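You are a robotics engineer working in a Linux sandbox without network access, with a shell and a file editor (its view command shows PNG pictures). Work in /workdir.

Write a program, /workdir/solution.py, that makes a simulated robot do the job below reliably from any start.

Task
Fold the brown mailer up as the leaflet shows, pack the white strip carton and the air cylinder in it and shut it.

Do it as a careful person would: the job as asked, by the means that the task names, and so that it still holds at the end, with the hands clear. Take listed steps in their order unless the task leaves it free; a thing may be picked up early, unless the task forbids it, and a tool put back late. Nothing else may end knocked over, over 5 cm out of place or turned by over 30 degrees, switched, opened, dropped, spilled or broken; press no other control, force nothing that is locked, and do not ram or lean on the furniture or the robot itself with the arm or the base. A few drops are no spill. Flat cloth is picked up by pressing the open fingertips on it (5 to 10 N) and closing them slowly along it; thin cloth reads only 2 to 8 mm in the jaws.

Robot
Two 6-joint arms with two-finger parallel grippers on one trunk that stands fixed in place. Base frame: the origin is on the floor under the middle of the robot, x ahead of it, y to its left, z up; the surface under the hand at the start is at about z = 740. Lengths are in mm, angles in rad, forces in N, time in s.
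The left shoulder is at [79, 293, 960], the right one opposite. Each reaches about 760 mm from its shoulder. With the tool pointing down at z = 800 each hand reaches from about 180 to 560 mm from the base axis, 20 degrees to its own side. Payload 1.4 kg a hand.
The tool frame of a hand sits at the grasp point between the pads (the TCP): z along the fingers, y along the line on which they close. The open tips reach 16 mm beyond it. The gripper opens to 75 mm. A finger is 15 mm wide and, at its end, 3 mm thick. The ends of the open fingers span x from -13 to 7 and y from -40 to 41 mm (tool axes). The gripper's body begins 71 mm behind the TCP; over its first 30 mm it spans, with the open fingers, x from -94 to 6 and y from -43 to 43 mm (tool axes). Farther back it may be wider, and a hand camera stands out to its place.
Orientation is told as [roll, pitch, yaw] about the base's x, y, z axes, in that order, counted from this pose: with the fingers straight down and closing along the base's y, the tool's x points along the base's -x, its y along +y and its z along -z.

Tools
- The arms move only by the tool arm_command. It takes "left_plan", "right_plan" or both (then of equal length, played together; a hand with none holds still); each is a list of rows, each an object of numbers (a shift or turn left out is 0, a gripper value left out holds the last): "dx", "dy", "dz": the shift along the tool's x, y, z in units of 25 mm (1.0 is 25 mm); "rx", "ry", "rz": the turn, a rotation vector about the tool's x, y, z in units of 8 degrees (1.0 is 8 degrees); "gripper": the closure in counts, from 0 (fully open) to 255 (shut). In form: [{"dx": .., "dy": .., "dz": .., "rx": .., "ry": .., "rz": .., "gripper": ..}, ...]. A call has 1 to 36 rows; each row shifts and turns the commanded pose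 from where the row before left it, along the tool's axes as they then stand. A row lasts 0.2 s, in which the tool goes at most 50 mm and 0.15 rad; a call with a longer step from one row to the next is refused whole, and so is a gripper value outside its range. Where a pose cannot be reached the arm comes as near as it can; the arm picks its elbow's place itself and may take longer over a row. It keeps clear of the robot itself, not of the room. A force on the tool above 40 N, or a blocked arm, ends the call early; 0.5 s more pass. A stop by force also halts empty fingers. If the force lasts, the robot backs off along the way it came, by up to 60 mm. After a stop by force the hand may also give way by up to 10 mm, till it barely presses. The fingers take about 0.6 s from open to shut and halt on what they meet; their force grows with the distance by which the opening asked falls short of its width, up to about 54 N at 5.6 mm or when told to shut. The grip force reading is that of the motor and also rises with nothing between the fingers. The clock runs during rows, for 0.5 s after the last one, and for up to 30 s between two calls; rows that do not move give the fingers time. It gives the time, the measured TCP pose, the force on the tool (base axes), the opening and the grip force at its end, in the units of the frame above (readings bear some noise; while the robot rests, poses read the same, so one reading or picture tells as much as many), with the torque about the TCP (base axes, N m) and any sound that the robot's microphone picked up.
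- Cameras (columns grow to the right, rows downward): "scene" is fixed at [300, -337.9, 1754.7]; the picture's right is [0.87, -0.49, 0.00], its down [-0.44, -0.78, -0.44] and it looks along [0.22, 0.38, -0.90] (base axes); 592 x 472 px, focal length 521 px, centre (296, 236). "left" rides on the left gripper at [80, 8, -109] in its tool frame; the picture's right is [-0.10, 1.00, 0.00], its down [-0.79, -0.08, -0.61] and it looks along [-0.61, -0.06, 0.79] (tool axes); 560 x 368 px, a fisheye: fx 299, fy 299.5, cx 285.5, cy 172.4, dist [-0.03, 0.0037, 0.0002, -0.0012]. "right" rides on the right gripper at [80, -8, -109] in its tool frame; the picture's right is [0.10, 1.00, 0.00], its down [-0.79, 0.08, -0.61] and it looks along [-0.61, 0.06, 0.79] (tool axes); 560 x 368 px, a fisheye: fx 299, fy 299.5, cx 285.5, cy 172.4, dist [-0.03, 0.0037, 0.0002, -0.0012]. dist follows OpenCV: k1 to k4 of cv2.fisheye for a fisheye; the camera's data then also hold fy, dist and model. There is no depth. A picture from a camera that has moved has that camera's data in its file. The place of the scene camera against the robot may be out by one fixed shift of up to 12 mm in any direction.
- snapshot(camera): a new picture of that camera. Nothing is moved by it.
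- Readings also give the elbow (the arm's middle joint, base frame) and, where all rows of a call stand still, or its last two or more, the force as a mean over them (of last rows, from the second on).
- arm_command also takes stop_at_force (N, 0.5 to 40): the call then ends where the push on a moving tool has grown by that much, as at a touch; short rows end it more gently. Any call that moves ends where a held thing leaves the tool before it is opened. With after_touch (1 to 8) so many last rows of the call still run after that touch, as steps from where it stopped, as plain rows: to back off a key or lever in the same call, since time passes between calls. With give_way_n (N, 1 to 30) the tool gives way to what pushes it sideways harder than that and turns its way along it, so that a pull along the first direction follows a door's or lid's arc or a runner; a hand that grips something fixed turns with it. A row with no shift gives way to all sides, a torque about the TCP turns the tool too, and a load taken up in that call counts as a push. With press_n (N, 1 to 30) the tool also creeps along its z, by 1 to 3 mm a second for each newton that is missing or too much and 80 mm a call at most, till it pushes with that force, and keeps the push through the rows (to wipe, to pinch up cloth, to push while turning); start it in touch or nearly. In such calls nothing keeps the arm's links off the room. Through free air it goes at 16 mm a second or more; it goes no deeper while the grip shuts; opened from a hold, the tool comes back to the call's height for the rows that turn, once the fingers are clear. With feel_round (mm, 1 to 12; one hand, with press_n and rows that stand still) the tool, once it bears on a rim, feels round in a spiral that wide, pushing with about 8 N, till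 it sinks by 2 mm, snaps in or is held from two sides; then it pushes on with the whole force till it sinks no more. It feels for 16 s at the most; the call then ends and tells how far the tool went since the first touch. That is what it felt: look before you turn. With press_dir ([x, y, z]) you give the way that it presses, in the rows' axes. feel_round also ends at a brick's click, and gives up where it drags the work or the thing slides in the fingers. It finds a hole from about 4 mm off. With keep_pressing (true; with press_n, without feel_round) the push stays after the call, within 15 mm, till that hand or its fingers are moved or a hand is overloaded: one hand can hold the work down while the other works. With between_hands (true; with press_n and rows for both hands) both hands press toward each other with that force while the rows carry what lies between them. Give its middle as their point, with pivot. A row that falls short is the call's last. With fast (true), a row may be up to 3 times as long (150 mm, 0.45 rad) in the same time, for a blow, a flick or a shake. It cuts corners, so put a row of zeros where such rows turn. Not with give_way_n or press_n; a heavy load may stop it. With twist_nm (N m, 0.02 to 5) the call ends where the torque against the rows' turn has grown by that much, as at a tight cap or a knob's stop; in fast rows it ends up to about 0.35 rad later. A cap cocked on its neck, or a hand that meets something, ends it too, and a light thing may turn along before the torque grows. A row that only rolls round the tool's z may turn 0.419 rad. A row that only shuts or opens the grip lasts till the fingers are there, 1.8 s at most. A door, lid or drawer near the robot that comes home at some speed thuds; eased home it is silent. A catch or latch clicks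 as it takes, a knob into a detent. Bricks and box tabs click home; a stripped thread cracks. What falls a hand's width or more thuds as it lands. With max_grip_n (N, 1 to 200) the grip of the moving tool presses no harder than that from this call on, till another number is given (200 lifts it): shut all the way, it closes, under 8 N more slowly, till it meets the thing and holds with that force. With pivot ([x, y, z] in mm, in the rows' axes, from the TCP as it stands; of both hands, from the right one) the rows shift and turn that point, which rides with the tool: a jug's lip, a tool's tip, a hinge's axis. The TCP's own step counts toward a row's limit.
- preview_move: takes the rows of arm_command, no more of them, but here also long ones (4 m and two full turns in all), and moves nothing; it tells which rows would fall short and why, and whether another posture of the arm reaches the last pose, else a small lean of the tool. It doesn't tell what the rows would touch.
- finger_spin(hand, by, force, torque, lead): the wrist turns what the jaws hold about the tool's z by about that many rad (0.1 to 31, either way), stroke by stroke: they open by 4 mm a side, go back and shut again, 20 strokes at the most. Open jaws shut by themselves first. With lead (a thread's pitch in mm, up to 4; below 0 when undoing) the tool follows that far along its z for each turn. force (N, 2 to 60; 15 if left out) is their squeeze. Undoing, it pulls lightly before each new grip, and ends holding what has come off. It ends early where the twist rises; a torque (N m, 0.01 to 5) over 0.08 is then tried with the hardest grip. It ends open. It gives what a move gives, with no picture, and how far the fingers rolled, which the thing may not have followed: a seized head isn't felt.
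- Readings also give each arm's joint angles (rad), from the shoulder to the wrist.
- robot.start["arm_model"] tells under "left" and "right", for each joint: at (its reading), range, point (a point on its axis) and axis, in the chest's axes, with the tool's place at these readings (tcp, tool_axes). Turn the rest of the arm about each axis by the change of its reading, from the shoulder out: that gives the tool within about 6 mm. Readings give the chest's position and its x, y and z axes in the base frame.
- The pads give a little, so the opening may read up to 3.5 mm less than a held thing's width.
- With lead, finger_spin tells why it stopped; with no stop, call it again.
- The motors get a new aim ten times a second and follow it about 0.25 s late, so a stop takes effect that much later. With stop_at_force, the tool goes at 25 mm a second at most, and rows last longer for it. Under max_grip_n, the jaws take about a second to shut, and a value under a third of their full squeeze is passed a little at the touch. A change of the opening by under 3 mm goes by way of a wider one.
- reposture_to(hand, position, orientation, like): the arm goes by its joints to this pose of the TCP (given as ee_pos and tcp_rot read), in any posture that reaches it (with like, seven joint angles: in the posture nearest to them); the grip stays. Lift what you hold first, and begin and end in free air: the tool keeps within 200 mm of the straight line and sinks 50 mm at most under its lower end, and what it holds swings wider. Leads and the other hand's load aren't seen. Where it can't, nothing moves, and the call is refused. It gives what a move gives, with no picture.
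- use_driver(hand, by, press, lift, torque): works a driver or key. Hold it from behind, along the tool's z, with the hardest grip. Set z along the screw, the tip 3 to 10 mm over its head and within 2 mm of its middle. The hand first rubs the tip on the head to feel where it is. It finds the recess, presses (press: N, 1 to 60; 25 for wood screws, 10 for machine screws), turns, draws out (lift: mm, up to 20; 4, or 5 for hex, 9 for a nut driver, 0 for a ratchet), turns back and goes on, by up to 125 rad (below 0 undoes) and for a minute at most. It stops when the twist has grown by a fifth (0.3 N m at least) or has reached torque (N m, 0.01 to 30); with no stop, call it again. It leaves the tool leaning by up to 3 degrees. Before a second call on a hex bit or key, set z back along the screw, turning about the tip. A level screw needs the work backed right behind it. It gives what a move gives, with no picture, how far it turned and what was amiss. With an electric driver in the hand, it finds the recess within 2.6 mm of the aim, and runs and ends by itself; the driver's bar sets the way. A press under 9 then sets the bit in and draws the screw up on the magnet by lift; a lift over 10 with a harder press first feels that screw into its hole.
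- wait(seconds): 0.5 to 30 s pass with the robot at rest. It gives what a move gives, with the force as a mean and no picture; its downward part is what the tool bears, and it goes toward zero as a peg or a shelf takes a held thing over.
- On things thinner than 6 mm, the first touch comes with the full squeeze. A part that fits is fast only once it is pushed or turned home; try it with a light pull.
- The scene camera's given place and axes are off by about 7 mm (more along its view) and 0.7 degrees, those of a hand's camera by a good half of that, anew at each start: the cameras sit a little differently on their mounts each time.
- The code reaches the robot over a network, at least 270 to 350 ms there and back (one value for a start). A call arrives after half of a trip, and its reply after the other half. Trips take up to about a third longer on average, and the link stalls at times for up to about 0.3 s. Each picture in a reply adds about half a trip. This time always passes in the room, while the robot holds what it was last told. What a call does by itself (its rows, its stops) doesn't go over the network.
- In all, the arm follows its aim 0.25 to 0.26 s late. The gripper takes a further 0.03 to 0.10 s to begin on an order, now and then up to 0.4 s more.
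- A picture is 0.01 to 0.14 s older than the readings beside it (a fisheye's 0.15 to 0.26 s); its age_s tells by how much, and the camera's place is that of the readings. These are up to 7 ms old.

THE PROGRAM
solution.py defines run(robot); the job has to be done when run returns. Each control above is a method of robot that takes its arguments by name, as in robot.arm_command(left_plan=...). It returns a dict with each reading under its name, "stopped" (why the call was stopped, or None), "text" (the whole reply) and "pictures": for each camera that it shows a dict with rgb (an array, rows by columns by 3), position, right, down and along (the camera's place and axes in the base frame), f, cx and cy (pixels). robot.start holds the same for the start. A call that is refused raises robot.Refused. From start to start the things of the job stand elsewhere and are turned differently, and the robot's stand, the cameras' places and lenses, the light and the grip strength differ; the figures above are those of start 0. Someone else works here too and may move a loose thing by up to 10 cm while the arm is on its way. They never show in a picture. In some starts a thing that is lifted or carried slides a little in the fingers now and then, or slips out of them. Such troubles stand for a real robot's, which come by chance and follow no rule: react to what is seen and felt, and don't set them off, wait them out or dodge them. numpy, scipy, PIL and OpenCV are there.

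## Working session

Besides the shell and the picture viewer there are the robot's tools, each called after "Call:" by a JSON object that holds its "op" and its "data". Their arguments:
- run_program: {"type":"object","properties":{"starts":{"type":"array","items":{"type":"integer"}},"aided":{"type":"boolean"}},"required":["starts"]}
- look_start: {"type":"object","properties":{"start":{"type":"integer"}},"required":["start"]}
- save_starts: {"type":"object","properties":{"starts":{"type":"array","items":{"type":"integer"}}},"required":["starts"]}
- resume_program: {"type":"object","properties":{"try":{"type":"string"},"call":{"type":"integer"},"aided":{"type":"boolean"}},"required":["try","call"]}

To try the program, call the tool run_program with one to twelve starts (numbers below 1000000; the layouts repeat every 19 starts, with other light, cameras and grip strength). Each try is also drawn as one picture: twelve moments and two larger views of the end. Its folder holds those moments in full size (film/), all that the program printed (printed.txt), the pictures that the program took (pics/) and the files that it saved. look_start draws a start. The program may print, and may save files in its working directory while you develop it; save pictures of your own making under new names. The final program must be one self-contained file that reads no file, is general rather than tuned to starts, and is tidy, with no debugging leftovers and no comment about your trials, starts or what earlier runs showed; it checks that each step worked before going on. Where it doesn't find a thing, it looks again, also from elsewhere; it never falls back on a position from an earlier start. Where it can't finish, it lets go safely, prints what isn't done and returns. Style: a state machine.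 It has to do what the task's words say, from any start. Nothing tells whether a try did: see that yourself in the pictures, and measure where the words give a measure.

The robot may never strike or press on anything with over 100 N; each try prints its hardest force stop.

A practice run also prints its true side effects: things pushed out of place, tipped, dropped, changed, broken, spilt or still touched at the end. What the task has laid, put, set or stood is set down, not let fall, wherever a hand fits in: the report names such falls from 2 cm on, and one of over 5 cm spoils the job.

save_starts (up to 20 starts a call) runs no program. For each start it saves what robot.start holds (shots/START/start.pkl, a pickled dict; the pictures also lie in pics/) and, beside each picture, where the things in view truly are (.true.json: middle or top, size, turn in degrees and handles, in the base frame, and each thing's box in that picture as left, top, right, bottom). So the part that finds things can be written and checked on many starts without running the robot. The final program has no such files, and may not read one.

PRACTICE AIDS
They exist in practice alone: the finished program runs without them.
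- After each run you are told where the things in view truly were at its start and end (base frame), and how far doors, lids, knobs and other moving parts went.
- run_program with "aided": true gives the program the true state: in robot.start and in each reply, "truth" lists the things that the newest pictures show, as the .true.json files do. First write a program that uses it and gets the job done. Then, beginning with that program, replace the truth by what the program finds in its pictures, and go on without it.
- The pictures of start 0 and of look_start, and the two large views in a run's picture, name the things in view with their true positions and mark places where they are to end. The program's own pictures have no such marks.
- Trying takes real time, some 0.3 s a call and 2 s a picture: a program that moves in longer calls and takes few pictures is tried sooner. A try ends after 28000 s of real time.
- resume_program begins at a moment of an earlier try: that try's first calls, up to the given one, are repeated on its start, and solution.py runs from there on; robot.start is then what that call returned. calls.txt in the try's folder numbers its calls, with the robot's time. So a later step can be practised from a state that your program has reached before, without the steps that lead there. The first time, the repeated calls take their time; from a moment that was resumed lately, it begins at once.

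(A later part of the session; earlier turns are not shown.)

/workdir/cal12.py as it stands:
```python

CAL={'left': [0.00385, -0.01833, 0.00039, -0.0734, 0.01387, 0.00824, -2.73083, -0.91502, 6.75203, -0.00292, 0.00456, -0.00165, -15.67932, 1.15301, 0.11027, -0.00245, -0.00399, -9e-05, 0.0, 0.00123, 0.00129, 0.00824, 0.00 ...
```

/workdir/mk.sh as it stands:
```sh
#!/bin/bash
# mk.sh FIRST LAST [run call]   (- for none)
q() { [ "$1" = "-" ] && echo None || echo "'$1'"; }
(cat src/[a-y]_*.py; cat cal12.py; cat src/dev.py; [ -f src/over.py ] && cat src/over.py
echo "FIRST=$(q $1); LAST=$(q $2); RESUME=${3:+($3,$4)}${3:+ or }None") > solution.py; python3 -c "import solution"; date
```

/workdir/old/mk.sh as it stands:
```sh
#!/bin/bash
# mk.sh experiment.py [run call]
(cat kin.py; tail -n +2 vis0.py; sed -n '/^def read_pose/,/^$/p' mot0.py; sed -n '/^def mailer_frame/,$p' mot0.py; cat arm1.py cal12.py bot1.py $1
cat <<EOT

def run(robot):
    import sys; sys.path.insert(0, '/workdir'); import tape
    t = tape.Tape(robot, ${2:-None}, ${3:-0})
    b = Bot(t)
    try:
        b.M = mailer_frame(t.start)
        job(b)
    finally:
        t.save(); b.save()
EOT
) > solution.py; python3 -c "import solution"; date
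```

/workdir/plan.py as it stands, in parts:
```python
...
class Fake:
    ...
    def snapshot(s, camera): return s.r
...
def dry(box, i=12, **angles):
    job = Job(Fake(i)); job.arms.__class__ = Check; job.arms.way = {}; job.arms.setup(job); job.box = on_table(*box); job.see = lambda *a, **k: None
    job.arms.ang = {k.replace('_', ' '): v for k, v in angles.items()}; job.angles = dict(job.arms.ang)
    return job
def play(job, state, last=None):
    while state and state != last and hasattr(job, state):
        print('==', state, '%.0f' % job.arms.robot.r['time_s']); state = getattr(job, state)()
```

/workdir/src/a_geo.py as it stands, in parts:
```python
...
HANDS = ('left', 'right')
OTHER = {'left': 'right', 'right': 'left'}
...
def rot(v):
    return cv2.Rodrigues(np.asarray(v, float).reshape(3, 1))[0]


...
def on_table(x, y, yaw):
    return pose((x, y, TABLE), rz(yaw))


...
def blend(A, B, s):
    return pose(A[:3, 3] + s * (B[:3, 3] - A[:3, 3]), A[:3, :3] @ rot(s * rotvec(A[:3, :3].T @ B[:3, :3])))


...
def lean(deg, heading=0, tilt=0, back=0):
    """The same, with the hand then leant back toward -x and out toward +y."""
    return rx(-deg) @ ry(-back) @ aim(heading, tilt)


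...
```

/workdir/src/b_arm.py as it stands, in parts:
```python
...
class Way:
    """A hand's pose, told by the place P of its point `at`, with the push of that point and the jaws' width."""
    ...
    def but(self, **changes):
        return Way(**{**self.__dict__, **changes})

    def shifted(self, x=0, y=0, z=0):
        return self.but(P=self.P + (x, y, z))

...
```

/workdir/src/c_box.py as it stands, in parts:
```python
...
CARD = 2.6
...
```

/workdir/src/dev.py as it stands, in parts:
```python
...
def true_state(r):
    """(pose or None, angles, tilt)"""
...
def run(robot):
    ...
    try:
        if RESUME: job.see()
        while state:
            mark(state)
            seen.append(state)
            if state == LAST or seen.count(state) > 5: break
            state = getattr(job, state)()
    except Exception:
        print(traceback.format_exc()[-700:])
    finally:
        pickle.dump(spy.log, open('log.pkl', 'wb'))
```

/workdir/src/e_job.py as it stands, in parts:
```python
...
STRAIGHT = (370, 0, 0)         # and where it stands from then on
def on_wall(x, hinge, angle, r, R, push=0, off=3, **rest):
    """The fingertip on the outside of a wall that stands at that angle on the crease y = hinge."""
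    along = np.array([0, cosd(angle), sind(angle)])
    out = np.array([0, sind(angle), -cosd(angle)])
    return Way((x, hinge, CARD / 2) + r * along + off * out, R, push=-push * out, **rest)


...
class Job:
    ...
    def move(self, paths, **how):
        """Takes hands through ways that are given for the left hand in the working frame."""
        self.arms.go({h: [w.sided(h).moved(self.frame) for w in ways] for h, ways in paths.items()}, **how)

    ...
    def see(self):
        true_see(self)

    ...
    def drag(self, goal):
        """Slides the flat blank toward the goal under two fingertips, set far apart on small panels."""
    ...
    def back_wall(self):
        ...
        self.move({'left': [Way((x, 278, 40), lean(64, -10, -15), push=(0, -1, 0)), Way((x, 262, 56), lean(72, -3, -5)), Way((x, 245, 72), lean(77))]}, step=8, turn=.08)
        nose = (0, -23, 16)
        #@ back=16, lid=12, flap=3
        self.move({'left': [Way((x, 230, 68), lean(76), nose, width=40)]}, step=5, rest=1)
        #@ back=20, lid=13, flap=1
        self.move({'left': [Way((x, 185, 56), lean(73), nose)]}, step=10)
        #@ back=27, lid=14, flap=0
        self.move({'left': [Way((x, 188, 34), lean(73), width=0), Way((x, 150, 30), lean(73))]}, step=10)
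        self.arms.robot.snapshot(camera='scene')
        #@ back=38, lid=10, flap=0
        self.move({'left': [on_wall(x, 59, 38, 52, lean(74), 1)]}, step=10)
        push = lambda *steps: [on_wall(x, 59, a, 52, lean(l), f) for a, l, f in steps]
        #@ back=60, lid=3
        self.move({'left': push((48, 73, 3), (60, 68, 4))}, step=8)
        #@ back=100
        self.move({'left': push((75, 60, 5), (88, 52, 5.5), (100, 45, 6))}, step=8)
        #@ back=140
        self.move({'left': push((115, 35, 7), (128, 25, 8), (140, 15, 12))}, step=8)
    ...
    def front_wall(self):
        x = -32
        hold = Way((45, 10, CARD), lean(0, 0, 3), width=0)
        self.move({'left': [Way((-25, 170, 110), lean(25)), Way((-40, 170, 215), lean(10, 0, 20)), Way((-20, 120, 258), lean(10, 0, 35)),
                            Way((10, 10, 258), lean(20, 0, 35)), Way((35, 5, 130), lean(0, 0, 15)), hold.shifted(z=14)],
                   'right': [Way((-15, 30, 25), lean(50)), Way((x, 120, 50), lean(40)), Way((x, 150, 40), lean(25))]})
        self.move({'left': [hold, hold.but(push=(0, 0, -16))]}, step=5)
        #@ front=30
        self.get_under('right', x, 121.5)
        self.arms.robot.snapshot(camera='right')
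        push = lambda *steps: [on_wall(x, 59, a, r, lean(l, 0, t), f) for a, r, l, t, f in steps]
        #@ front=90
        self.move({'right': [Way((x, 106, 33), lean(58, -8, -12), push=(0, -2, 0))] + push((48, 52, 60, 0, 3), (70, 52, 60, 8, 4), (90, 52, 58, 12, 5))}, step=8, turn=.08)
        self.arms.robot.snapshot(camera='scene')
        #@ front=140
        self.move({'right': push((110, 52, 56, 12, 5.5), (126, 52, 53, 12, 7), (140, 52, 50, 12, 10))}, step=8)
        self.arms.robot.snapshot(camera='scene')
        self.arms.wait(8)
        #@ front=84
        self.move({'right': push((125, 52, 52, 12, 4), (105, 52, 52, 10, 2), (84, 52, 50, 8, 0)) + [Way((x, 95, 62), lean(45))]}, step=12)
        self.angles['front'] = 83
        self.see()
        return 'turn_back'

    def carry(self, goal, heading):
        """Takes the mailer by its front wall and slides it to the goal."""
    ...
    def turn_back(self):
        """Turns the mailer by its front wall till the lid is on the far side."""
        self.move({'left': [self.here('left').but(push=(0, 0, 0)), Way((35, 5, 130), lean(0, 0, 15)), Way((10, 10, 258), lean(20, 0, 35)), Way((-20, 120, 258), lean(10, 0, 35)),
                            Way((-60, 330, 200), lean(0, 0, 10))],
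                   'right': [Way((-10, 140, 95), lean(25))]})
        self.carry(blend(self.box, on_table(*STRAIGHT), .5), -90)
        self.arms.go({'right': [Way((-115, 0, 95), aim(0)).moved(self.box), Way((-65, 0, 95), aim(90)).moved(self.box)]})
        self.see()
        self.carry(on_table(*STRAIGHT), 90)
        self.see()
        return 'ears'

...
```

```bash
cd /workdir; python3 - <<'E'
s=open('src/e_job.py').read()
a=s.index("        x = -32\n"); b=s.index("        self.arms.robot.snapshot(camera='scene')\n        #@ front=140")
s=s[:a]+'''        x = -32
        hold = Way((45, 10, CARD), lean(0, 0, 3), width=0)
        self.move({'left': [Way((-25, 170, 110), lean(25)), Way((-40, 170, 215), lean(10, 0, 20)), Way((-20, 120, 258), lean(10, 0, 35)),
                            Way((10, 10, 258), lean(20, 0, 35)), Way((20, 10, 110), lean(0, 0, 10))],
                   'right': [Way((-15, 30, 25), lean(50)), Way((x, 120, 50), lean(50)), Way((x, 140, 18), lean(64))]})
        # The left hand's body pushes the lid over, which tips the front edge off the table.
        self.move({'left': [Way((20, 98, 105), lean(0, 0, 10))]}, step=12, rest=2)
        self.arms.robot.snapshot(camera='scene')
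        self.arms.robot.snapshot(camera='right')
        self.move({'right': [Way((x, 94, 18), lean(64))]}, step=10)
        self.move({'left': [Way((35, 10, 105), lean(0, 0, 8)), hold.shifted(z=24)]}, step=20)
        self.arms.robot.snapshot(camera='scene')
        #@ front=30
        self.move({'left': [hold, hold.but(push=(0, 0, -16))], 'right': [Way((x, 94, 18), lean(64), push=(0, -1.5, 1))]}, step=6)
        self.arms.robot.snapshot(camera='right')
        push = lambda *steps: [on_wall(x, 59, a, r, lean(l, 0, t), f) for a, r, l, t, f in steps]
        #@ front=90
        self.move({'right': push((48, 48, 62, 0, 3), (70, 52, 60, 8, 4), (90, 52, 58, 12, 5))}, step=8, turn=.08)
'''+s[b:]
open('src/e_job.py','w').write(s)
s=open('src/dev.py').read()
s=s.replace("print(traceback.format_exc()[-700:])","e = sys.exc_info(); print('ERROR', repr(e[1]), [(f.name, f.lineno) for f in traceback.extract_tb(e[2])])")
open('src/dev.py','w').write(s)
E
cat > p1.py <<'E'
from plan import *
j=dry((336,-70,92),back=83); j.arms.quiet=True; j.move({'left':[Way((-10,90,55),lean(50),width=0)],'right':[Way((-15,20,3),lean(55),width=0)]}); j.arms.quiet=False
play(j,'front_wall','ears')
E
time python3 p1.py;  ./mk.sh - pack 22 18
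```

```text
== front_wall 4
 2  11.5 front_wal:7  l-box=-24(motor/flap)
 3  13.4 front_wal:10 l-box=-20(motor/flap)
 4  16.1 front_wal:11 l-box=-23(motor/flap)
 6  21.3 front_wal:18 r-bar=25(cam/bar)
 7  23.6 front_wal:21 hands=18(body/finger+) l-box=6(finger-/front) r-bar=23(cam/bar)
 8  34.7 front_wal:25 hands=22(body/finger+) r-bar=23(cam/bar)
== turn_back 35
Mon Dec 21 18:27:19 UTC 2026
real	0m8.567s
user	0m8.089s
sys	0m0.251s
```

Call:
{"op": "resume_program", "data": {"try": "022_start12", "call": 18, "aided": true}}

```text
start 12: the program ran to its end; ended at 131 s after 42 calls; force stops 0; side effects: sp strips is still touched; picture: runs/032_start12/film.png
truly, at the start (base frame, mm): brown mailer middle [295.0, -13.0, 741.0], turned -88.0 degrees; white strip carton middle [498.0, -335.0, 750.0], turned -36.0 degrees; brown mailer inside top [299.0, -12.0, 743.0], turned -88.0 degrees; air cylinder middle [407.0, 323.0, 749.0], turned 85.0 degrees; green plug gauge middle [432.0, -528.0, 782.0], turned -90.0 degrees; red plug gauge middle [432.0, -458.0, 782.0], turned -90.0 degrees; yellow oil bottle middle [462.0, -602.0, 790.0], turned -90.0 degrees; brown mailer left outer wall middle [290.0, 122.0, 741.0], turned to -0.0 degrees (shut 90.0, open 0.0); brown mailer left wall top middle [289.0, 157.0, 741.0], turned to 0.0 degrees (shut 90.0, open 0.0); brown mailer left back ear middle [380.0, 116.0, 741.0], turned to 0.0 degrees (shut 90.0, open 0.0); brown mailer left inner wall middle [288.0, 191.0, 741.0], turned to 0.0 degrees (shut 90.0, open 0.0); brown mailer left front ear middle [202.0, 111.0, 741.0], turned to -0.0 degrees (shut 90.0, open 0.0); brown mailer back wall middle [385.0, -10.0, 741.0], turned to -0.0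 degrees (shut 90.0, open 0.0); brown mailer left lid wing middle [471.0, 108.0, 741.0], turned to 0.0 degrees (shut 90.0, open 0.0); brown mailer front wall middle [204.0, -15.0, 741.0], turned to 0.0 degrees (shut 90.0, open 0.0); brown mailer lid middle [474.0, -7.0, 741.0], turned to -0.0 degrees (shut 90.0, open 0.0)
truly, at the end (base frame, mm): brown mailer middle [337.0, -47.0, 741.0], turned 4.0 degrees; white strip carton middle [501.0, -335.0, 750.0], turned -36.0 degrees; brown mailer inside top [337.0, -43.0, 743.0], turned 4.0 degrees; air cylinder middle [407.0, 323.0, 749.0], turned 85.0 degrees; brown mailer front wall middle [343.0, -137.0, 742.0], turned to 0.4 degrees (shut 90.0, open 0.0); brown mailer right front ear middle [469.0, -128.0, 742.0], turned to 0.3 degrees (shut 90.0, open 0.0); brown mailer left front ear middle [217.0, -144.0, 742.0], turned to 0.0 degrees (shut 90.0, open 0.0); brown mailer right outer wall middle [472.0, -39.0, 742.0], turned to 0.1 degrees (shut 90.0, open 0.0); brown mailer back wall middle [333.0, 22.0, 771.0], turned to 70.5 degrees (shut 90.0, open 0.0); brown mailer lid middle [331.0, 51.0, 856.0], turned to 1.4 degrees (shut 90.0, open 0.0); brown mailer left outer wall middle [202.0, -55.0, 742.0], turned to 0.0 degrees (shut 90.0, open 0.0); brown mailer tuck flap middle [329.0, 77.0, 937.0], turned to 0.9 degrees (shut 90.0, open 0.0); brown mailer right wall top middle [507.0, -36.0, 742.0], turned to -0.0 degrees (shut 90.0, open 0.0); brown mailer right back ear middle [459.0, 32.0, 769.0], turned to -5.0 degrees (shut 90.0, open 0.0); brown mailer right lid wing middle [446.0, 58.0, 856.0], turned to 0.1 degrees (shut 90.0, open 0.0); brown mailer left wall top middle [168.0, -58.0, 742.0], turned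 to 0.1 degrees (shut 90.0, open 0.0)
truly, parts that move: brown mailer left outer wall turns from 90 (shut) to 0 (open) degrees: -0 at the start, -0 to 0.8 on the way, 0 at the end; brown mailer left wall top turns from 90 (shut) to 0 (open) degrees: 0 at the start, 0 to 0.1 on the way, 0.1 at the end; brown mailer left back ear turns from 90 (shut) to 0 (open) degrees: 0 at the start, -17 to 0.1 on the way, -5 at the end; brown mailer left inner wall turns from 90 (shut) to 0 (open) degrees: 0 at the start, 0 to 0 on the way, 0 at the end; brown mailer left front ear turns from 90 (shut) to 0 (open) degrees: -0 at the start, -0 to 0.1 on the way, 0 at the end; brown mailer back wall turns from 90 (shut) to 0 (open) degrees: -0 at the start, -0 to 142.6 on the way, 70.5 at the end; brown mailer left lid wing turns from 90 (shut) to 0 (open) degrees: 0 at the start, 0 to 0 on the way, 0 at the end; brown mailer front wall turns from 90 (shut) to 0 (open) degrees: 0 at the start, 0 to 0.5 on the way, 0.4 at the end
all:5 r(-20,15,3)d(-4,-0,-4)F(-0,3,18)w0 M(334,-70,95.9)
22 get_under:3 l(304,10,14)d(-0,3,1)F(0,1,0)w0
23 get_under:4 l(300,10,0)d(2,-1,1)F(3,0,6)w0
24 get_under:5 l(293,10,0)d(-3,-1,1)F(6,1,1)w0
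25 get_under:6 l(293,10,10)d(-3,-1,1)F(4,0,0)w0 B=1 lid=1
26 get_under:7 l(292,10,22)d(0,-1,-1)F(3,4,1)w0 B=3 lid=3
27 get_under:8 l(290,10,32)d(3,-1,-3)F(4,-0,-0)w0 B=4 flap=0 lid=4
28 back_wall:9 l(245,10,72)d(2,-3,-5)F(3,-1,0)w0 M(335,-72,95.6) B=12 flap=4 Lo=1 lid=11
29 back_wall:12 l(230,10,68)d(2,-3,-1)F(2,0,0)w40 B=14
30 back_wall:14 l(185,10,56)d(2,-0,0)F(2,-2,0)w40 M(336,-74,95.0) B=17 flap=3 F=0 lid=14
31 back_wall:16 l(150,10,30)d(4,-1,-1)F(2,-2,-1)w0 B=20 lid=13
32 back_wall:17 #1 scene
33 back_wall:19 l(102,10,31)d(6,-1,-1)F(4,0,1)w0 B=32 flap=1 lid=9
34 back_wall:22 l(88,10,45)d(-2,0,8)F(4,1,-1)w0 B=61 lid=2
35 back_wall:24 l(53,10,53)d(-11,1,8)F(3,2,-0)w0 B=103
36 back_wall:26 l(21,10,37)d(-15,2,4)F(9,4,6)w0 B=141 LBe=-12 RBe=-12
37 back_wall:27 #2 scene LBe=-13 RBe=-13
38 back_wall:28 B=143 LBe=-17 RBe=-17
39 back_wall:30 l(90,10,55)d(-1,-0,-2)F(-1,-2,1)w0 B=83 LBe=-5 lid=1 RBe=-5
40 true_see:1 #3 scene
   see M(336,-74,95.0) B=83 flap=1 LBe=-5 lid=1 RBe=-5
== 40 front_wall t=80
41 front_wal:3 l(10,-20,110)d(3,5,0)F(-3,-2,0)w0 r(-140,32,18)d(1,0,0)F(2,1,0)w0
42 front_wal:7 l(98,-20,105)d(0,-1,-3)F(-1,-0,0)w0 M(336,-74,95.0 t4 z5) B=69
43 front_wal:8 #4 scene
44 front_wal:9 #5 right
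45 front_wal:10 r(-94,32,18)d(-0,1,-2)F(-2,-3,-3)w0 M(337,-47,93.3) B=70
46 front_wal:11 l(10,-45,27)d(1,1,1)F(7,6,-0)w0
47 front_wal:12 #6 scene
48 front_wal:14 l(10,-45,3)d(1,-1,-2)F(-3,-2,17)w0 r(-94,32,18)d(4,2,4)F(-0,1,0)w0
49 front_wal:15 #7 right
50 front_wal:18 r(-62,32,53)d(11,7,7)F(-0,-1,-1)w0
51 front_wal:19 #8 scene
52 front_wal:21 r(-21,32,37)d(1,11,-11)F(-1,-1,2)w0 LBe=-5
53 front_wal:22 #9 scene
54 front_wal:23
55 front_wal:25 r(-95,32,62)d(2,1,1)F(2,1,-1)w0
56 true_see:1 #10 scene
   see M(337,-47,93.3) B=70 flap=1 LBe=-5 lid=1 RBe=-5
== 56 turn_back t=115
57 turn_back:2 l(330,60,200)d(-3,-5,0)F(-1,-0,2)w0 r(-140,10,95)d(1,0,-2)F(0,0,-1)w0 flap=1
58 carry:4 r(-97,0,38)d(-1,-13,64)F(-0,3,11)w40 RBe=-5
59 carry:5 r(-97,0,38)d(-0,-13,64)F(0,2,12)w0
60 carry:8 r(-44,53,38)d(-51,-67,62)F(-2,1,13)w0 right hand out of reach, approached as far as the arm can: row 2 (row 2: joint 5 at its end (1 is at the shoulder); short by 12.0 mm and 0.087 rad)
ERROR Trouble('a move was cut short (out of reach)') [('run', 766), ('turn_back', 588), ('carry', 578), ('go', 354)]
```

```bash
cd /workdir; python3 - <<'E'
s=open('src/e_job.py').read()
s=s.replace("[Way((20, 98, 105), lean(0, 0, 10))]}, step=12, rest=2)","[Way((10, 130, 95), lean(0, 0, 10))]}, step=12, rest=2)")
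s=s.replace("Way((35, 10, 105), lean(0, 0, 8)), hold.shifted(z=24)","Way((30, 20, 100), lean(0, 0, 8)), hold.shifted(z=24)")
s=s.replace("""        self.carry(blend(self.box, on_table(*STRAIGHT), .5), -90)""","""        self.move({'left': [Way((-10, 170, 120), lean(60))]})
        self.move({'left': [Way((-10, 55, 120), lean(60))]}, step=12)
        self.arms.robot.snapshot(camera='scene')
        self.move({'left': [Way((-10, 35, 115), lean(60))]}, step=12)
        self.arms.robot.snapshot(camera='scene')
        self.move({'left': [Way((-10, 170, 120), lean(60)), Way((-60, 330, 200), lean(0, 0, 10))]}, step=20)
        self.see()
        self.carry(blend(self.box, on_table(*STRAIGHT), .5), -90)""")
open('src/e_job.py','w').write(s)
E
./mk.sh - pack 22 18
```

```text
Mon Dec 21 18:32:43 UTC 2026
```

Call:
{"op": "resume_program", "data": {"try": "022_start12", "call": 18, "aided": true}}

```text
start 12: the program ran to its end; ended at 346 s after 141 calls; force stops 0; side effects: none; picture: runs/033_start12/film.png
truly, at the start (base frame, mm): brown mailer middle [295.0, -13.0, 741.0], turned -88.0 degrees; white strip carton middle [498.0, -335.0, 750.0], turned -36.0 degrees; brown mailer inside top [299.0, -12.0, 743.0], turned -88.0 degrees; air cylinder middle [407.0, 323.0, 749.0], turned 85.0 degrees; green plug gauge middle [432.0, -528.0, 782.0], turned -90.0 degrees; red plug gauge middle [432.0, -458.0, 782.0], turned -90.0 degrees; yellow oil bottle middle [462.0, -602.0, 790.0], turned -90.0 degrees; brown mailer left outer wall middle [290.0, 122.0, 741.0], turned to -0.0 degrees (shut 90.0, open 0.0); brown mailer left wall top middle [289.0, 157.0, 741.0], turned to 0.0 degrees (shut 90.0, open 0.0); brown mailer left back ear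 middle [380.0, 116.0, 741.0], turned to 0.0 degrees (shut 90.0, open 0.0); brown mailer left inner wall middle [288.0, 191.0, 741.0], turned to 0.0 degrees (shut 90.0, open 0.0); brown mailer left front ear middle [202.0, 111.0, 741.0], turned to -0.0 degrees (shut 90.0, open 0.0); brown mailer back wall middle [385.0, -10.0, 741.0], turned to -0.0 degrees (shut 90.0, open 0.0); brown mailer left lid wing middle [471.0, 108.0, 741.0], turned to 0.0 degrees (shut 90.0, open 0.0); brown mailer front wall middle [204.0, -15.0, 741.0], turned to 0.0 degrees (shut 90.0, open 0.0); brown mailer lid middle [474.0, -7.0, 741.0], turned to -0.0 degrees (shut 90.0, open 0.0)
truly, at the end (base frame, mm): brown mailer middle [377.0, 6.0, 741.0], turned -90.0 degrees; white strip carton middle [498.0, -335.0, 750.0], turned -36.0 degrees; brown mailer inside top [381.0, 6.0, 743.0], turned -90.0 degrees; air cylinder middle [407.0, 323.0, 749.0], turned 85.0 degrees; brown mailer right wall top middle [377.0, -120.0, 802.0], turned to 61.9 degrees (shut 90.0, open 0.0); brown mailer right inner wall middle [377.0, -98.0, 829.0], turned to 0.9 degrees (shut 90.0, open 0.0); brown mailer left front ear middle [323.0, 103.0, 781.0], turned to 96.5 degrees (shut 90.0, open 0.0); brown mailer left inner wall middle [377.0, 210.0, 742.0], turned to 0.6 degrees (shut 90.0, open 0.0); brown mailer left wall top middle [377.0, 176.0, 742.0], turned to 0.4 degrees (shut 90.0, open 0.0); brown mailer right front ear middle [323.0, -90.0, 781.0], turned to 99.6 degrees (shut 90.0, open 0.0); brown mailer right outer wall middle [377.0, -110.0, 771.0], turned to 67.0 degrees (shut 90.0, open 0.0); brown mailer left outer wall middle [377.0, 141.0, 742.0], turned to 0.2 degrees (shut 90.0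, open 0.0); brown mailer left back ear middle [427.0, 112.0, 780.0], turned to 77.4 degrees (shut 90.0, open 0.0); brown mailer left lid wing middle [490.0, 122.0, 850.0], turned to 0.0 degrees (shut 90.0, open 0.0); brown mailer right back ear middle [427.0, -93.0, 780.0], turned to 91.4 degrees (shut 90.0, open 0.0); brown mailer right lid wing middle [490.0, -109.0, 850.0], turned to 0.0 degrees (shut 90.0, open 0.0)
truly, parts that move: brown mailer left outer wall turns from 90 (shut) to 0 (open) degrees: -0 at the start, -0 to 1.5 on the way, 0.2 at the end; brown mailer left wall top turns from 90 (shut) to 0 (open) degrees: 0 at the start, 0 to 1.5 on the way, 0.4 at the end; brown mailer left back ear turns from 90 (shut) to 0 (open) degrees: 0 at the start, -16.6 to 132 on the way, 77.4 at the end; brown mailer left inner wall turns from 90 (shut) to 0 (open) degrees: 0 at the start, 0 to 1.3 on the way, 0.6 at the end; brown mailer left front ear turns from 90 (shut) to 0 (open) degrees: -0 at the start, -1 to 165.4 on the way, 96.5 at the end; brown mailer back wall turns from 90 (shut) to 0 (open) degrees: -0 at the start, -0 to 142.4 on the way, 61.5 at the end; brown mailer left lid wing turns from 90 (shut) to 0 (open) degrees: 0 at the start, 0 to 0 on the way, 0 at the end; brown mailer front wall turns from 90 (shut) to 0 (open) degrees: 0 at the start, 0 to 120.4 on the way, 56.6 at the end
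wall:16 l(-6,105,42)d(-8,-11,-0)F(0,-0,-1)w50
124 side_wall:17 #25 scene
125 side_wall:19 l(-6,105,34)d(-1,-14,-1)F(-3,3,1)w48 F=59 LFe=99
126 side_wall:20 #26 scene
127 side_wall:22 l(-6,105,25)d(5,-19,5)F(2,-3,-1)w7 F=62
128 side_wall:23 #27 scene LFe=98
129 side_wall:24 l(-6,105,25)d(4,-9,2)F(-0,-0,-0)w4 M(374,-4,-0.7) LFe=96
130 side_wall:25 l(-6,105,25)d(2,-2,0)F(-2,-0,-0)w28
131 side_wall:26 l(-16,105,90)d(1,-0,-2)F(1,-1,-2)w28
132 true_see:1 #28 scene
   see M(374,-4,-0.7) B=68 flap=1 F=62 LBe=78 LFe=96 Li=1 Lt=1 lid=3 RBe=77 RFe=100
133 side_wall:3 l(-40,200,130)d(3,-2,1)F(-3,-1,-0)w28 r(-40,-200,130)d(-2,-3,-3)F(-1,1,-2)w0 M(374,-4,-1.0)
134 hold:3 l(-14,8,17)d(-3,3,0)F(-2,1,2)w0 M(374,-4,-0.7) B=68 F=62 lid=3
135 hold:4 l(-14,8,3)d(-2,8,-4)F(-1,0,16)w0
136 side_wall:2 r(-6,-240,50)d(-2,2,0)F(-3,1,1)w0
137 get_under:3 r(-6,-246,14)d(0,1,0)F(-0,-0,0)w0
138 get_under:4 r(-6,-242,0)d(3,-2,0)F(-0,-1,5)w0
139 get_under:5 r(-6,-235,0)d(2,4,1)F(3,-6,-1)w0
140 get_under:6 r(-6,-235,10)d(1,5,1)F(-5,-6,1)w0 M(375,-3,-0.7) Ri=2 Ro=1 Rt=2
141 get_under:7 r(-6,-234,22)d(2,1,1)F(0,-5,1)w0 Ri=4 Ro=4 Rt=4
142 get_under:8 r(-6,-232,32)d(1,-3,-5)F(1,-4,-0)w0 Ri=6 Ro=6 Rt=6
143 side_wall:6 r(-6,-160,30)d(1,-2,-3)F(2,-2,-1)w0 M(377,7,0.2) B=69 LBe=77 RFe=99 Ri=8 Ro=20 Rt=9
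144 side_wall:7 #29 scene
145 side_wall:9 r(-6,-118,44)d(1,1,-1)F(-2,0,3)w0 Ri=1 Ro=62 Rt=1
146 side_wall:10 #30 scene
147 side_wall:13 r(-6,-106,42)d(-2,4,1)F(1,-3,2)w50 RBe=89 Ri=2 Ro=88 Rt=3
148 side_wall:14 #31 scene Ro=89
149 side_wall:16 r(-6,-106,42)d(-5,12,5)F(-1,-3,2)w51 B=66 RBe=140 RFe=131 Ri=12 Ro=105 Rt=26
150 side_wall:17 #32 scene RBe=139
151 side_wall:19 r(-6,-106,34)d(2,24,13)F(-4,-3,9)w50 B=63 RBe=149 RFe=150 Ri=11 Ro=110 Rt=70
152 side_wall:20 #33 scene F=61 RFe=149
153 side_wall:22 r(-6,-106,25)d(6,40,29)F(-8,-3,18)w37 M(377,7,0.3) B=60 F=62 RBe=148 RFe=150 Ri=12
154 side_wall:23 #34 scene Ri=11 Rt=71
155 side_wall:24 r(-6,-106,25)d(12,34,27)F(-7,-3,17)w11 M(377,7,0.5) B=54 F=54 RBe=163 RFe=163 Ri=-8 Ro=117 Rt=119
156 side_wall:25 r(-6,-106,25)d(12,29,25)F(-4,1,10)w28 B=50 F=50 RBe=158 RFe=158 Ro=119 Rt=107
157 side_wall:26 r(-16,-105,90)d(-1,-1,-6)F(-1,-4,-2)w28 B=62 F=57 RBe=93 RFe=101 Ri=0 Ro=75 Rt=66
158 side_wall:6 l(-40,200,130)d(0,-1,-1)F(2,-1,-2)w0 r(-40,-200,130)d(-2,0,-4)F(-0,0,-1)w28 M(377,6,0.0) Li=1 RBe=91 RFe=100 Ri=1 Ro=67 Rt=62
159 true_see:1 #35 scene
   see M(377,6,0.0) B=68 flap=1 F=62 LBe=77 LFe=96 Li=1 lid=3 RBe=91 RFe=100 Ri=1 Ro=67 Rt=62
== 159 pack t=346
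```

```bash
cd /workdir; sed -n '/== 40 front_wall/,/^124 /p' runs/033_start12/printed.txt | grep -v "#[0-9]* [a-z]*$"; python3 mont.py 33 "4,5,7,9,14,15,16,17,18,19,30,31,32,33,34,35" 4 400
```

```text
== 40 front_wall t=80
41 front_wal:3 l(10,-20,110)d(4,3,0)F(-5,-2,0)w0 r(-140,32,18)d(1,-0,-0)F(2,1,-0)w0
42 front_wal:7 l(130,-10,95)d(-2,0,-1)F(-1,-0,0)w0 M(339,-60,99.2 t13 z14) B=69
45 front_wal:10 r(-94,32,18)d(0,1,-1)F(-2,-2,-2)w0 M(339,-60,99.1 t13 z14)
46 front_wal:11 l(10,-45,27)d(-1,2,2)F(6,5,0)w0 M(339,-60,99.1 t10 z11)
48 front_wal:14 l(10,-45,3)d(-2,-2,-2)F(3,3,17)w0 r(-94,32,18)d(2,-1,-5)F(-0,1,-2)w0 M(340,-60,99.8) F=25 Ro=1
50 front_wal:18 r(-62,32,53)d(1,3,-5)F(-4,-0,-2)w0 M(340,-60,99.2) F=79
52 front_wal:21 r(-21,32,37)d(2,5,5)F(-9,2,10)w0 M(342,-54,96.0) F=120 LBe=-5
54 front_wal:23 M(342,-54,95.8)
55 front_wal:25 r(-95,32,62)d(2,1,1)F(1,-2,-0)w0 F=71
   see M(342,-54,95.8) B=69 flap=1 F=71 LBe=-5 lid=2 RBe=-5
== 56 turn_back t=116
57 turn_back:2 l(330,60,200)d(-5,-4,1)F(-1,-1,0)w0 r(-140,10,95)d(1,1,-1)F(-1,1,-1)w0 flap=1
58 turn_back:5 l(170,10,120)d(1,-3,0)F(-1,4,0)w0 RBe=-5
59 turn_back:6 l(55,10,120)d(0,1,0)F(2,1,1)w0 M(344,-64,96.2) B=86 F=70 lid=3
61 turn_back:8 l(35,10,115)d(0,0,0)F(2,1,1)w0 M(344,-70,96.1) B=93
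63 turn_back:10 l(330,60,200)d(-1,-1,1)F(0,-3,1)w0 B=83
   see M(344,-70,96.1) B=83 flap=1 F=70 LBe=-5 lid=3 RBe=-5
65 carry:4 r(-72,0,38)d(-0,-1,3)F(-0,-0,1)w40 RBe=-5
66 carry:5 r(-72,0,38)d(-1,-0,0)F(0,0,0)w3 M(344,-70,96.0 t0 z1)
67 carry:8 r(-15,37,38)d(-1,-0,1)F(-0,-2,-0)w3 M(358,-37,48.3 t0 z1) B=79
68 carry:10 r(-72,0,38)d(-0,-1,1)F(1,-1,-2)w40 M(358,-37,47.9)
69 carry:11 r(-72,0,93)d(-0,-1,-1)F(-0,-0,-3)w40 flap=1
70 turn_back:13 r(-65,-0,95)d(2,0,-2)F(2,0,-0)w40
   see M(358,-37,47.9) B=79 flap=1 F=70 LBe=-5 lid=3 RBe=-5
72 carry:4 r(-72,0,38)d(0,0,2)F(3,1,-1)w40
73 carry:5 r(-72,0,38)d(1,-0,1)F(0,-0,-0)w3 M(359,-37,47.9) F=69
74 carry:8 r(-13,70,38)d(0,-2,1)F(-3,-1,0)w3 M(372,-2,0.1 t0 z1) B=78
75 carry:10 r(-72,0,38)d(2,-1,1)F(0,-2,1)w40 M(372,-3,0.0)
76 carry:11 r(-72,0,93)d(-1,-3,-3)F(0,-1,-1)w40 flap=1
   see M(372,-3,0.0) B=78 flap=1 F=69 LBe=-5 lid=3 RBe=-5
== 77 ears t=166
78 ears:2 l(-40,200,130)d(-0,2,1)F(-2,0,1)w0 r(-40,-200,130)d(-0,2,-3)F(2,1,-1)w40
79 hold:3 l(-14,8,17)d(1,2,-0)F(-3,2,0)w0 B=78 F=69 lid=3
80 hold:4 l(-14,8,3)d(-2,7,-4)F(-1,3,18)w0
81 front_ear:3 r(-86,-142,17)d(-2,1,-1)F(-2,-2,2)w0 RBe=-5
82 front_ear:5 r(-32,-119,37)d(-2,1,-1)F(-5,-1,1)w0 F=74 RFe=68
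83 front_ear:7 r(-38,-71,35)d(-21,6,-2)F(0,-0,2)w0 F=59 RFe=167
85 front_ear:9
86 front_ear:11 r(-35,-166,46)d(1,3,-0)F(-1,0,-0)w0 M(372,-3,-0.2) RFe=100
87 back_ear:3 r(85,-142,23)d(-0,2,-2)F(5,-0,-1)w0
88 back_ear:5 r(28,-121,35)d(-2,3,-2)F(4,-3,-4)w0 M(373,-3,-0.2) B=81 RBe=71
89 back_ear:7 r(33,-73,34)d(11,1,7)F(-1,-1,2)w0 B=62 RBe=130
91 back_ear:9 M(373,-3,0.0) RBe=131
92 back_ear:11 r(11,-166,50)d(-3,2,-2)F(-0,0,-1)w0 B=68 RBe=77
   see M(373,-3,0.0) B=68 flap=1 F=59 LBe=-5 lid=3 RBe=77 RFe=100
94 ears:2 l(-40,200,130)d(-4,0,-4)F(1,-2,-1)w0 r(-40,-200,130)d(-0,0,-2)F(4,-1,0)w0 M(373,-4,0.0)
95 hold:3 r(-14,-8,17)d(-1,-3,0)F(-2,-2,1)w0 B=68 F=59 lid=3
96 hold:4 r(-14,-8,3)d(-4,-6,-3)F(-3,-5,19)w0
97 front_ear:3 l(-88,142,12)d(-5,1,-0)F(-1,1,1)w0 M(374,-5,-0.5) F=56 LFe=-1
98 front_ear:5 l(-39,119,41)d(-2,-2,-0)F(-2,1,-2)w0 F=69 LFe=62
99 front_ear:7 l(-45,71,38)d(-17,-3,-1)F(1,1,1)w0 F=55 LFe=164
101 front_ear:9 LFe=165
102 front_ear:11 l(-42,166,49)d(1,-1,2)F(-2,-1,0)w0 F=57 LFe=98
103 back_ear:3 l(89,142,19)d(1,-1,-2)F(-6,-0,2)w0 M(374,-4,-0.5)
104 back_ear:5 l(35,121,40)d(-0,-3,1)F(2,4,-1)w0 B=80 LBe=67
105 back_ear:7 l(39,73,38)d(12,-0,7)F(-2,2,2)w0 B=64 LBe=132
107 back_ear:9
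108 back_ear:11 l(17,166,54)d(-2,-3,-3)F(-0,1,-2)w0 B=68 LBe=78
   see M(374,-4,-0.5) B=68 flap=1 F=57 LBe=78 LFe=98 lid=3 RBe=77 RFe=100
== 109 side_walls t=261
110 side_wall:2 l(-6,240,50)d(2,-1,0)F(1,0,-2)w0
111 get_under:3 l(-6,246,14)d(4,-2,1)F(-1,0,2)w0
112 get_under:4 l(-6,242,0)d(4,1,0)F(-1,1,3)w0
113 get_under:5 l(-6,235,0)d(3,-4,1)F(-1,6,3)w0
114 get_under:6 l(-6,235,10)d(3,-4,3)F(-3,5,-0)w0 Li=1 Lo=2 Lt=2
115 get_under:7 l(-6,234,22)d(6,-11,6)F(2,1,-1)w0 Lt=1
116 get_under:8 l(-6,232,32)d(2,-13,4)F(1,0,-2)w0
117 side_wall:6 l(-6,160,30)d(-1,-2,0)F(1,0,-1)w0
119 side_wall:9 l(-6,118,44)d(2,-6,7)F(2,3,-2)w0
121 side_wall:13 l(-6,105,42)d(-2,-6,5)F(1,1,1)w50
123 side_wall:16 l(-6,105,42)d(-8,-11,-0)F(0,-0,-1)w50
36
```

View /workdir/pics/m.png

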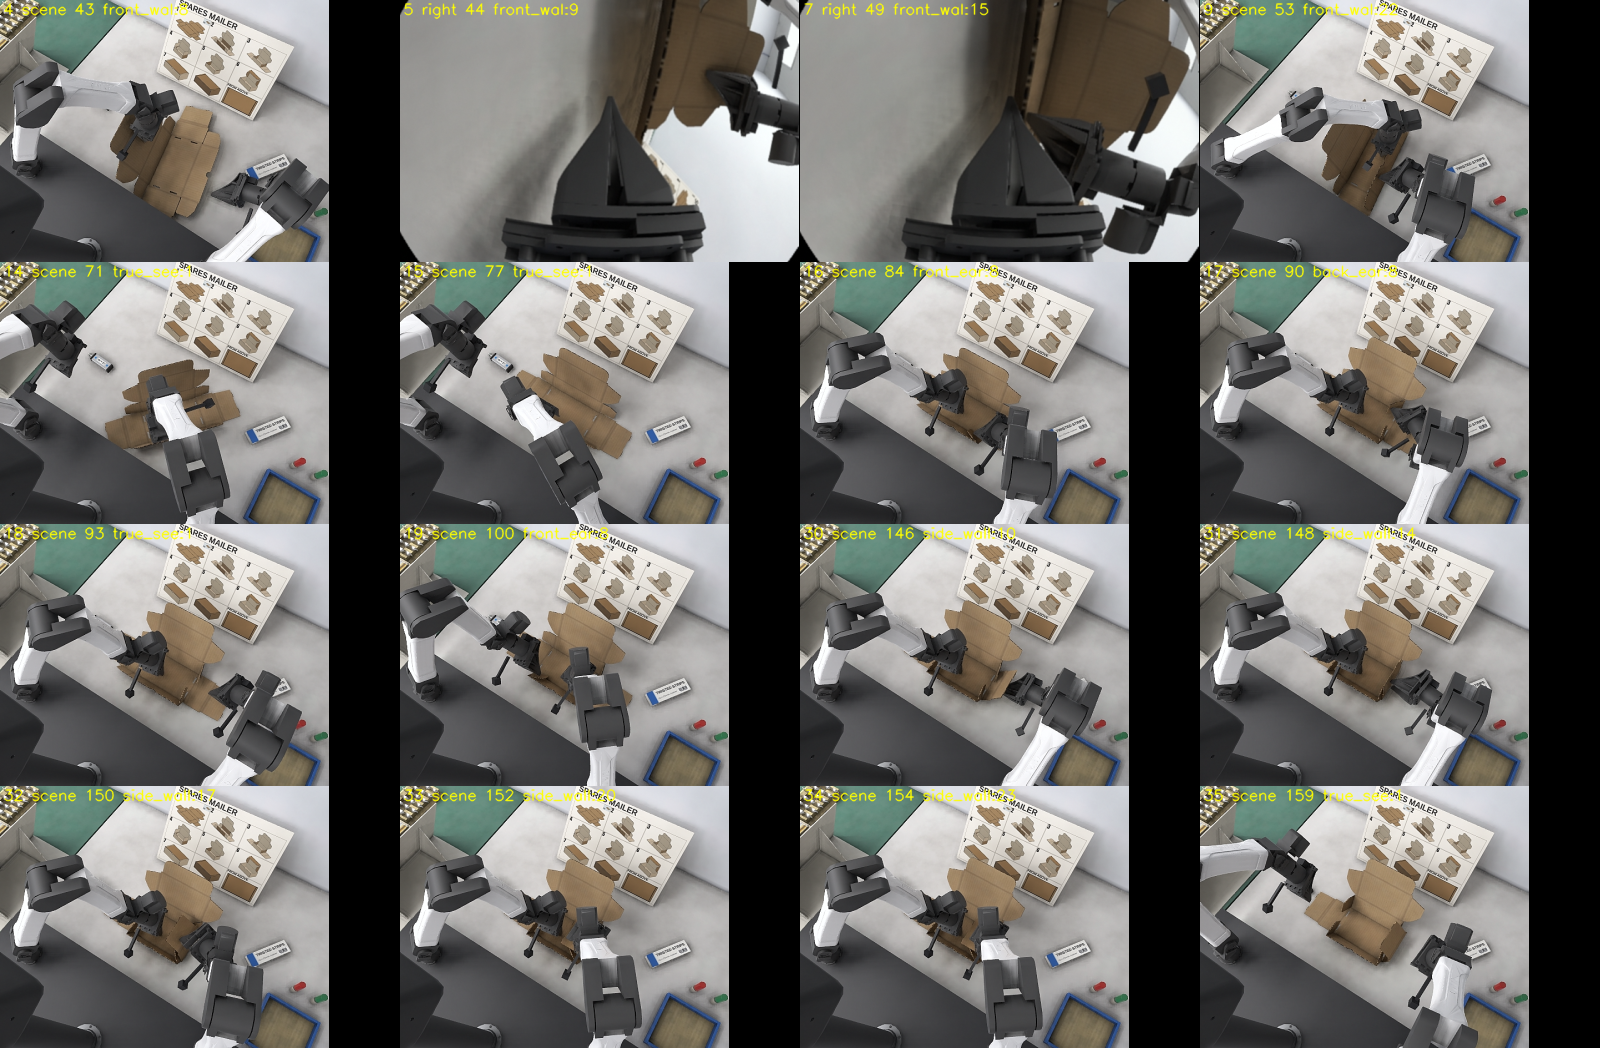

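```bash
cd /workdir; cat > src/over.py <<'E'
def trial(self, hand, v, x, y, E):
    def way(dy, z, out, heading, tilt, *push):
        return Way((x, y + dy + E[0], z + E[1]), rot(E[2:]) @ lean(out, heading, tilt), (6.5, -3, 16), (0, *push), 0)
    m = lambda *w, **k: self.move({hand: list(w)}, **k)
    m(way(11, 14, 14, 6, 0, 0, 0))
    m(way(7, 0, 14, 6, 0, 0, -2), way(0, 0, 14, 6, 0, -5, -2), step=4)
    if v == 0:
        m(way(0, 5, 14, 6, -8, -6, 0), way(0, 10, 14, 6, -25, -6, 0), way(0, 16, 28, 4, -25, -5, 0), way(-1, 22, 42, 0, -25, -4, 0), way(-3, 32, 54, -15, -22, -3, 0), turn=.12, step=4)
    elif v in (1, 2, 3):
        f = {1: 6, 2: 3.5, 3: 10}[v]
        m(way(0, 0, 14, 6, 0, -f, -1), way(0, 5, 14, 6, -8, -f, 0), way(0, 10, 14, 6, -25, -f, 0), way(0, 11, 16, -15, -25, -f, 0), way(-1, 18, 38, -15, -25, -4, 0), way(-3, 32, 54, -15, -22, -3, 0), turn=.12, step=4)
    elif v == 4:
        m(way(0, 6, 14, 6, -14, -6, 0), way(0, 11, 14, 3, -30, -6, 0), way(0, 11, 22, -20, -30, -6, 0), way(-2, 14, 45, -18, -25, -4, 0), way(-3, 32, 54, -15, -22, -3, 0), turn=.12, step=4)
    m(Way((x, y - 20, 33), lean(62, -8, -12), push=(0, -1, 0)))
    A = true_state(self.arms.robot.snapshot(camera='scene'))[1]
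    m(Way((x, y + 14, 22), lean(40, 0, 0)))
    return A.get(hand + ' outer', A.get(hand + ' top', -1))
def probe(self):
    rng = np.random.default_rng(1); res = []
    self.see(); self.drag(on_table(370, 0, 0)); self.see()
    for hand in HANDS:
        self.move({h: [Way((-40, 200, 130), lean(20, 0, 15), width=0)] for h in HANDS})
        self.hold(OTHER[hand]); self.see()
        for k in range(3):
            E = np.r_[rng.normal(0, [1.5, 1]), rng.normal(0, .025, 3)]
            for v in range(5):
                res.append((hand, v, trial(self, hand, v, -6, 234.7, E)))
                self.box = true_state(self.arms.robot.log[-2][1])[0]
    for v in range(5): print(v, [round(r[2]) for r in res if r[1] == v])
Job.probe = probe
E
./mk.sh probe -
```

```text
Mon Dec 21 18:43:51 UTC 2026
```

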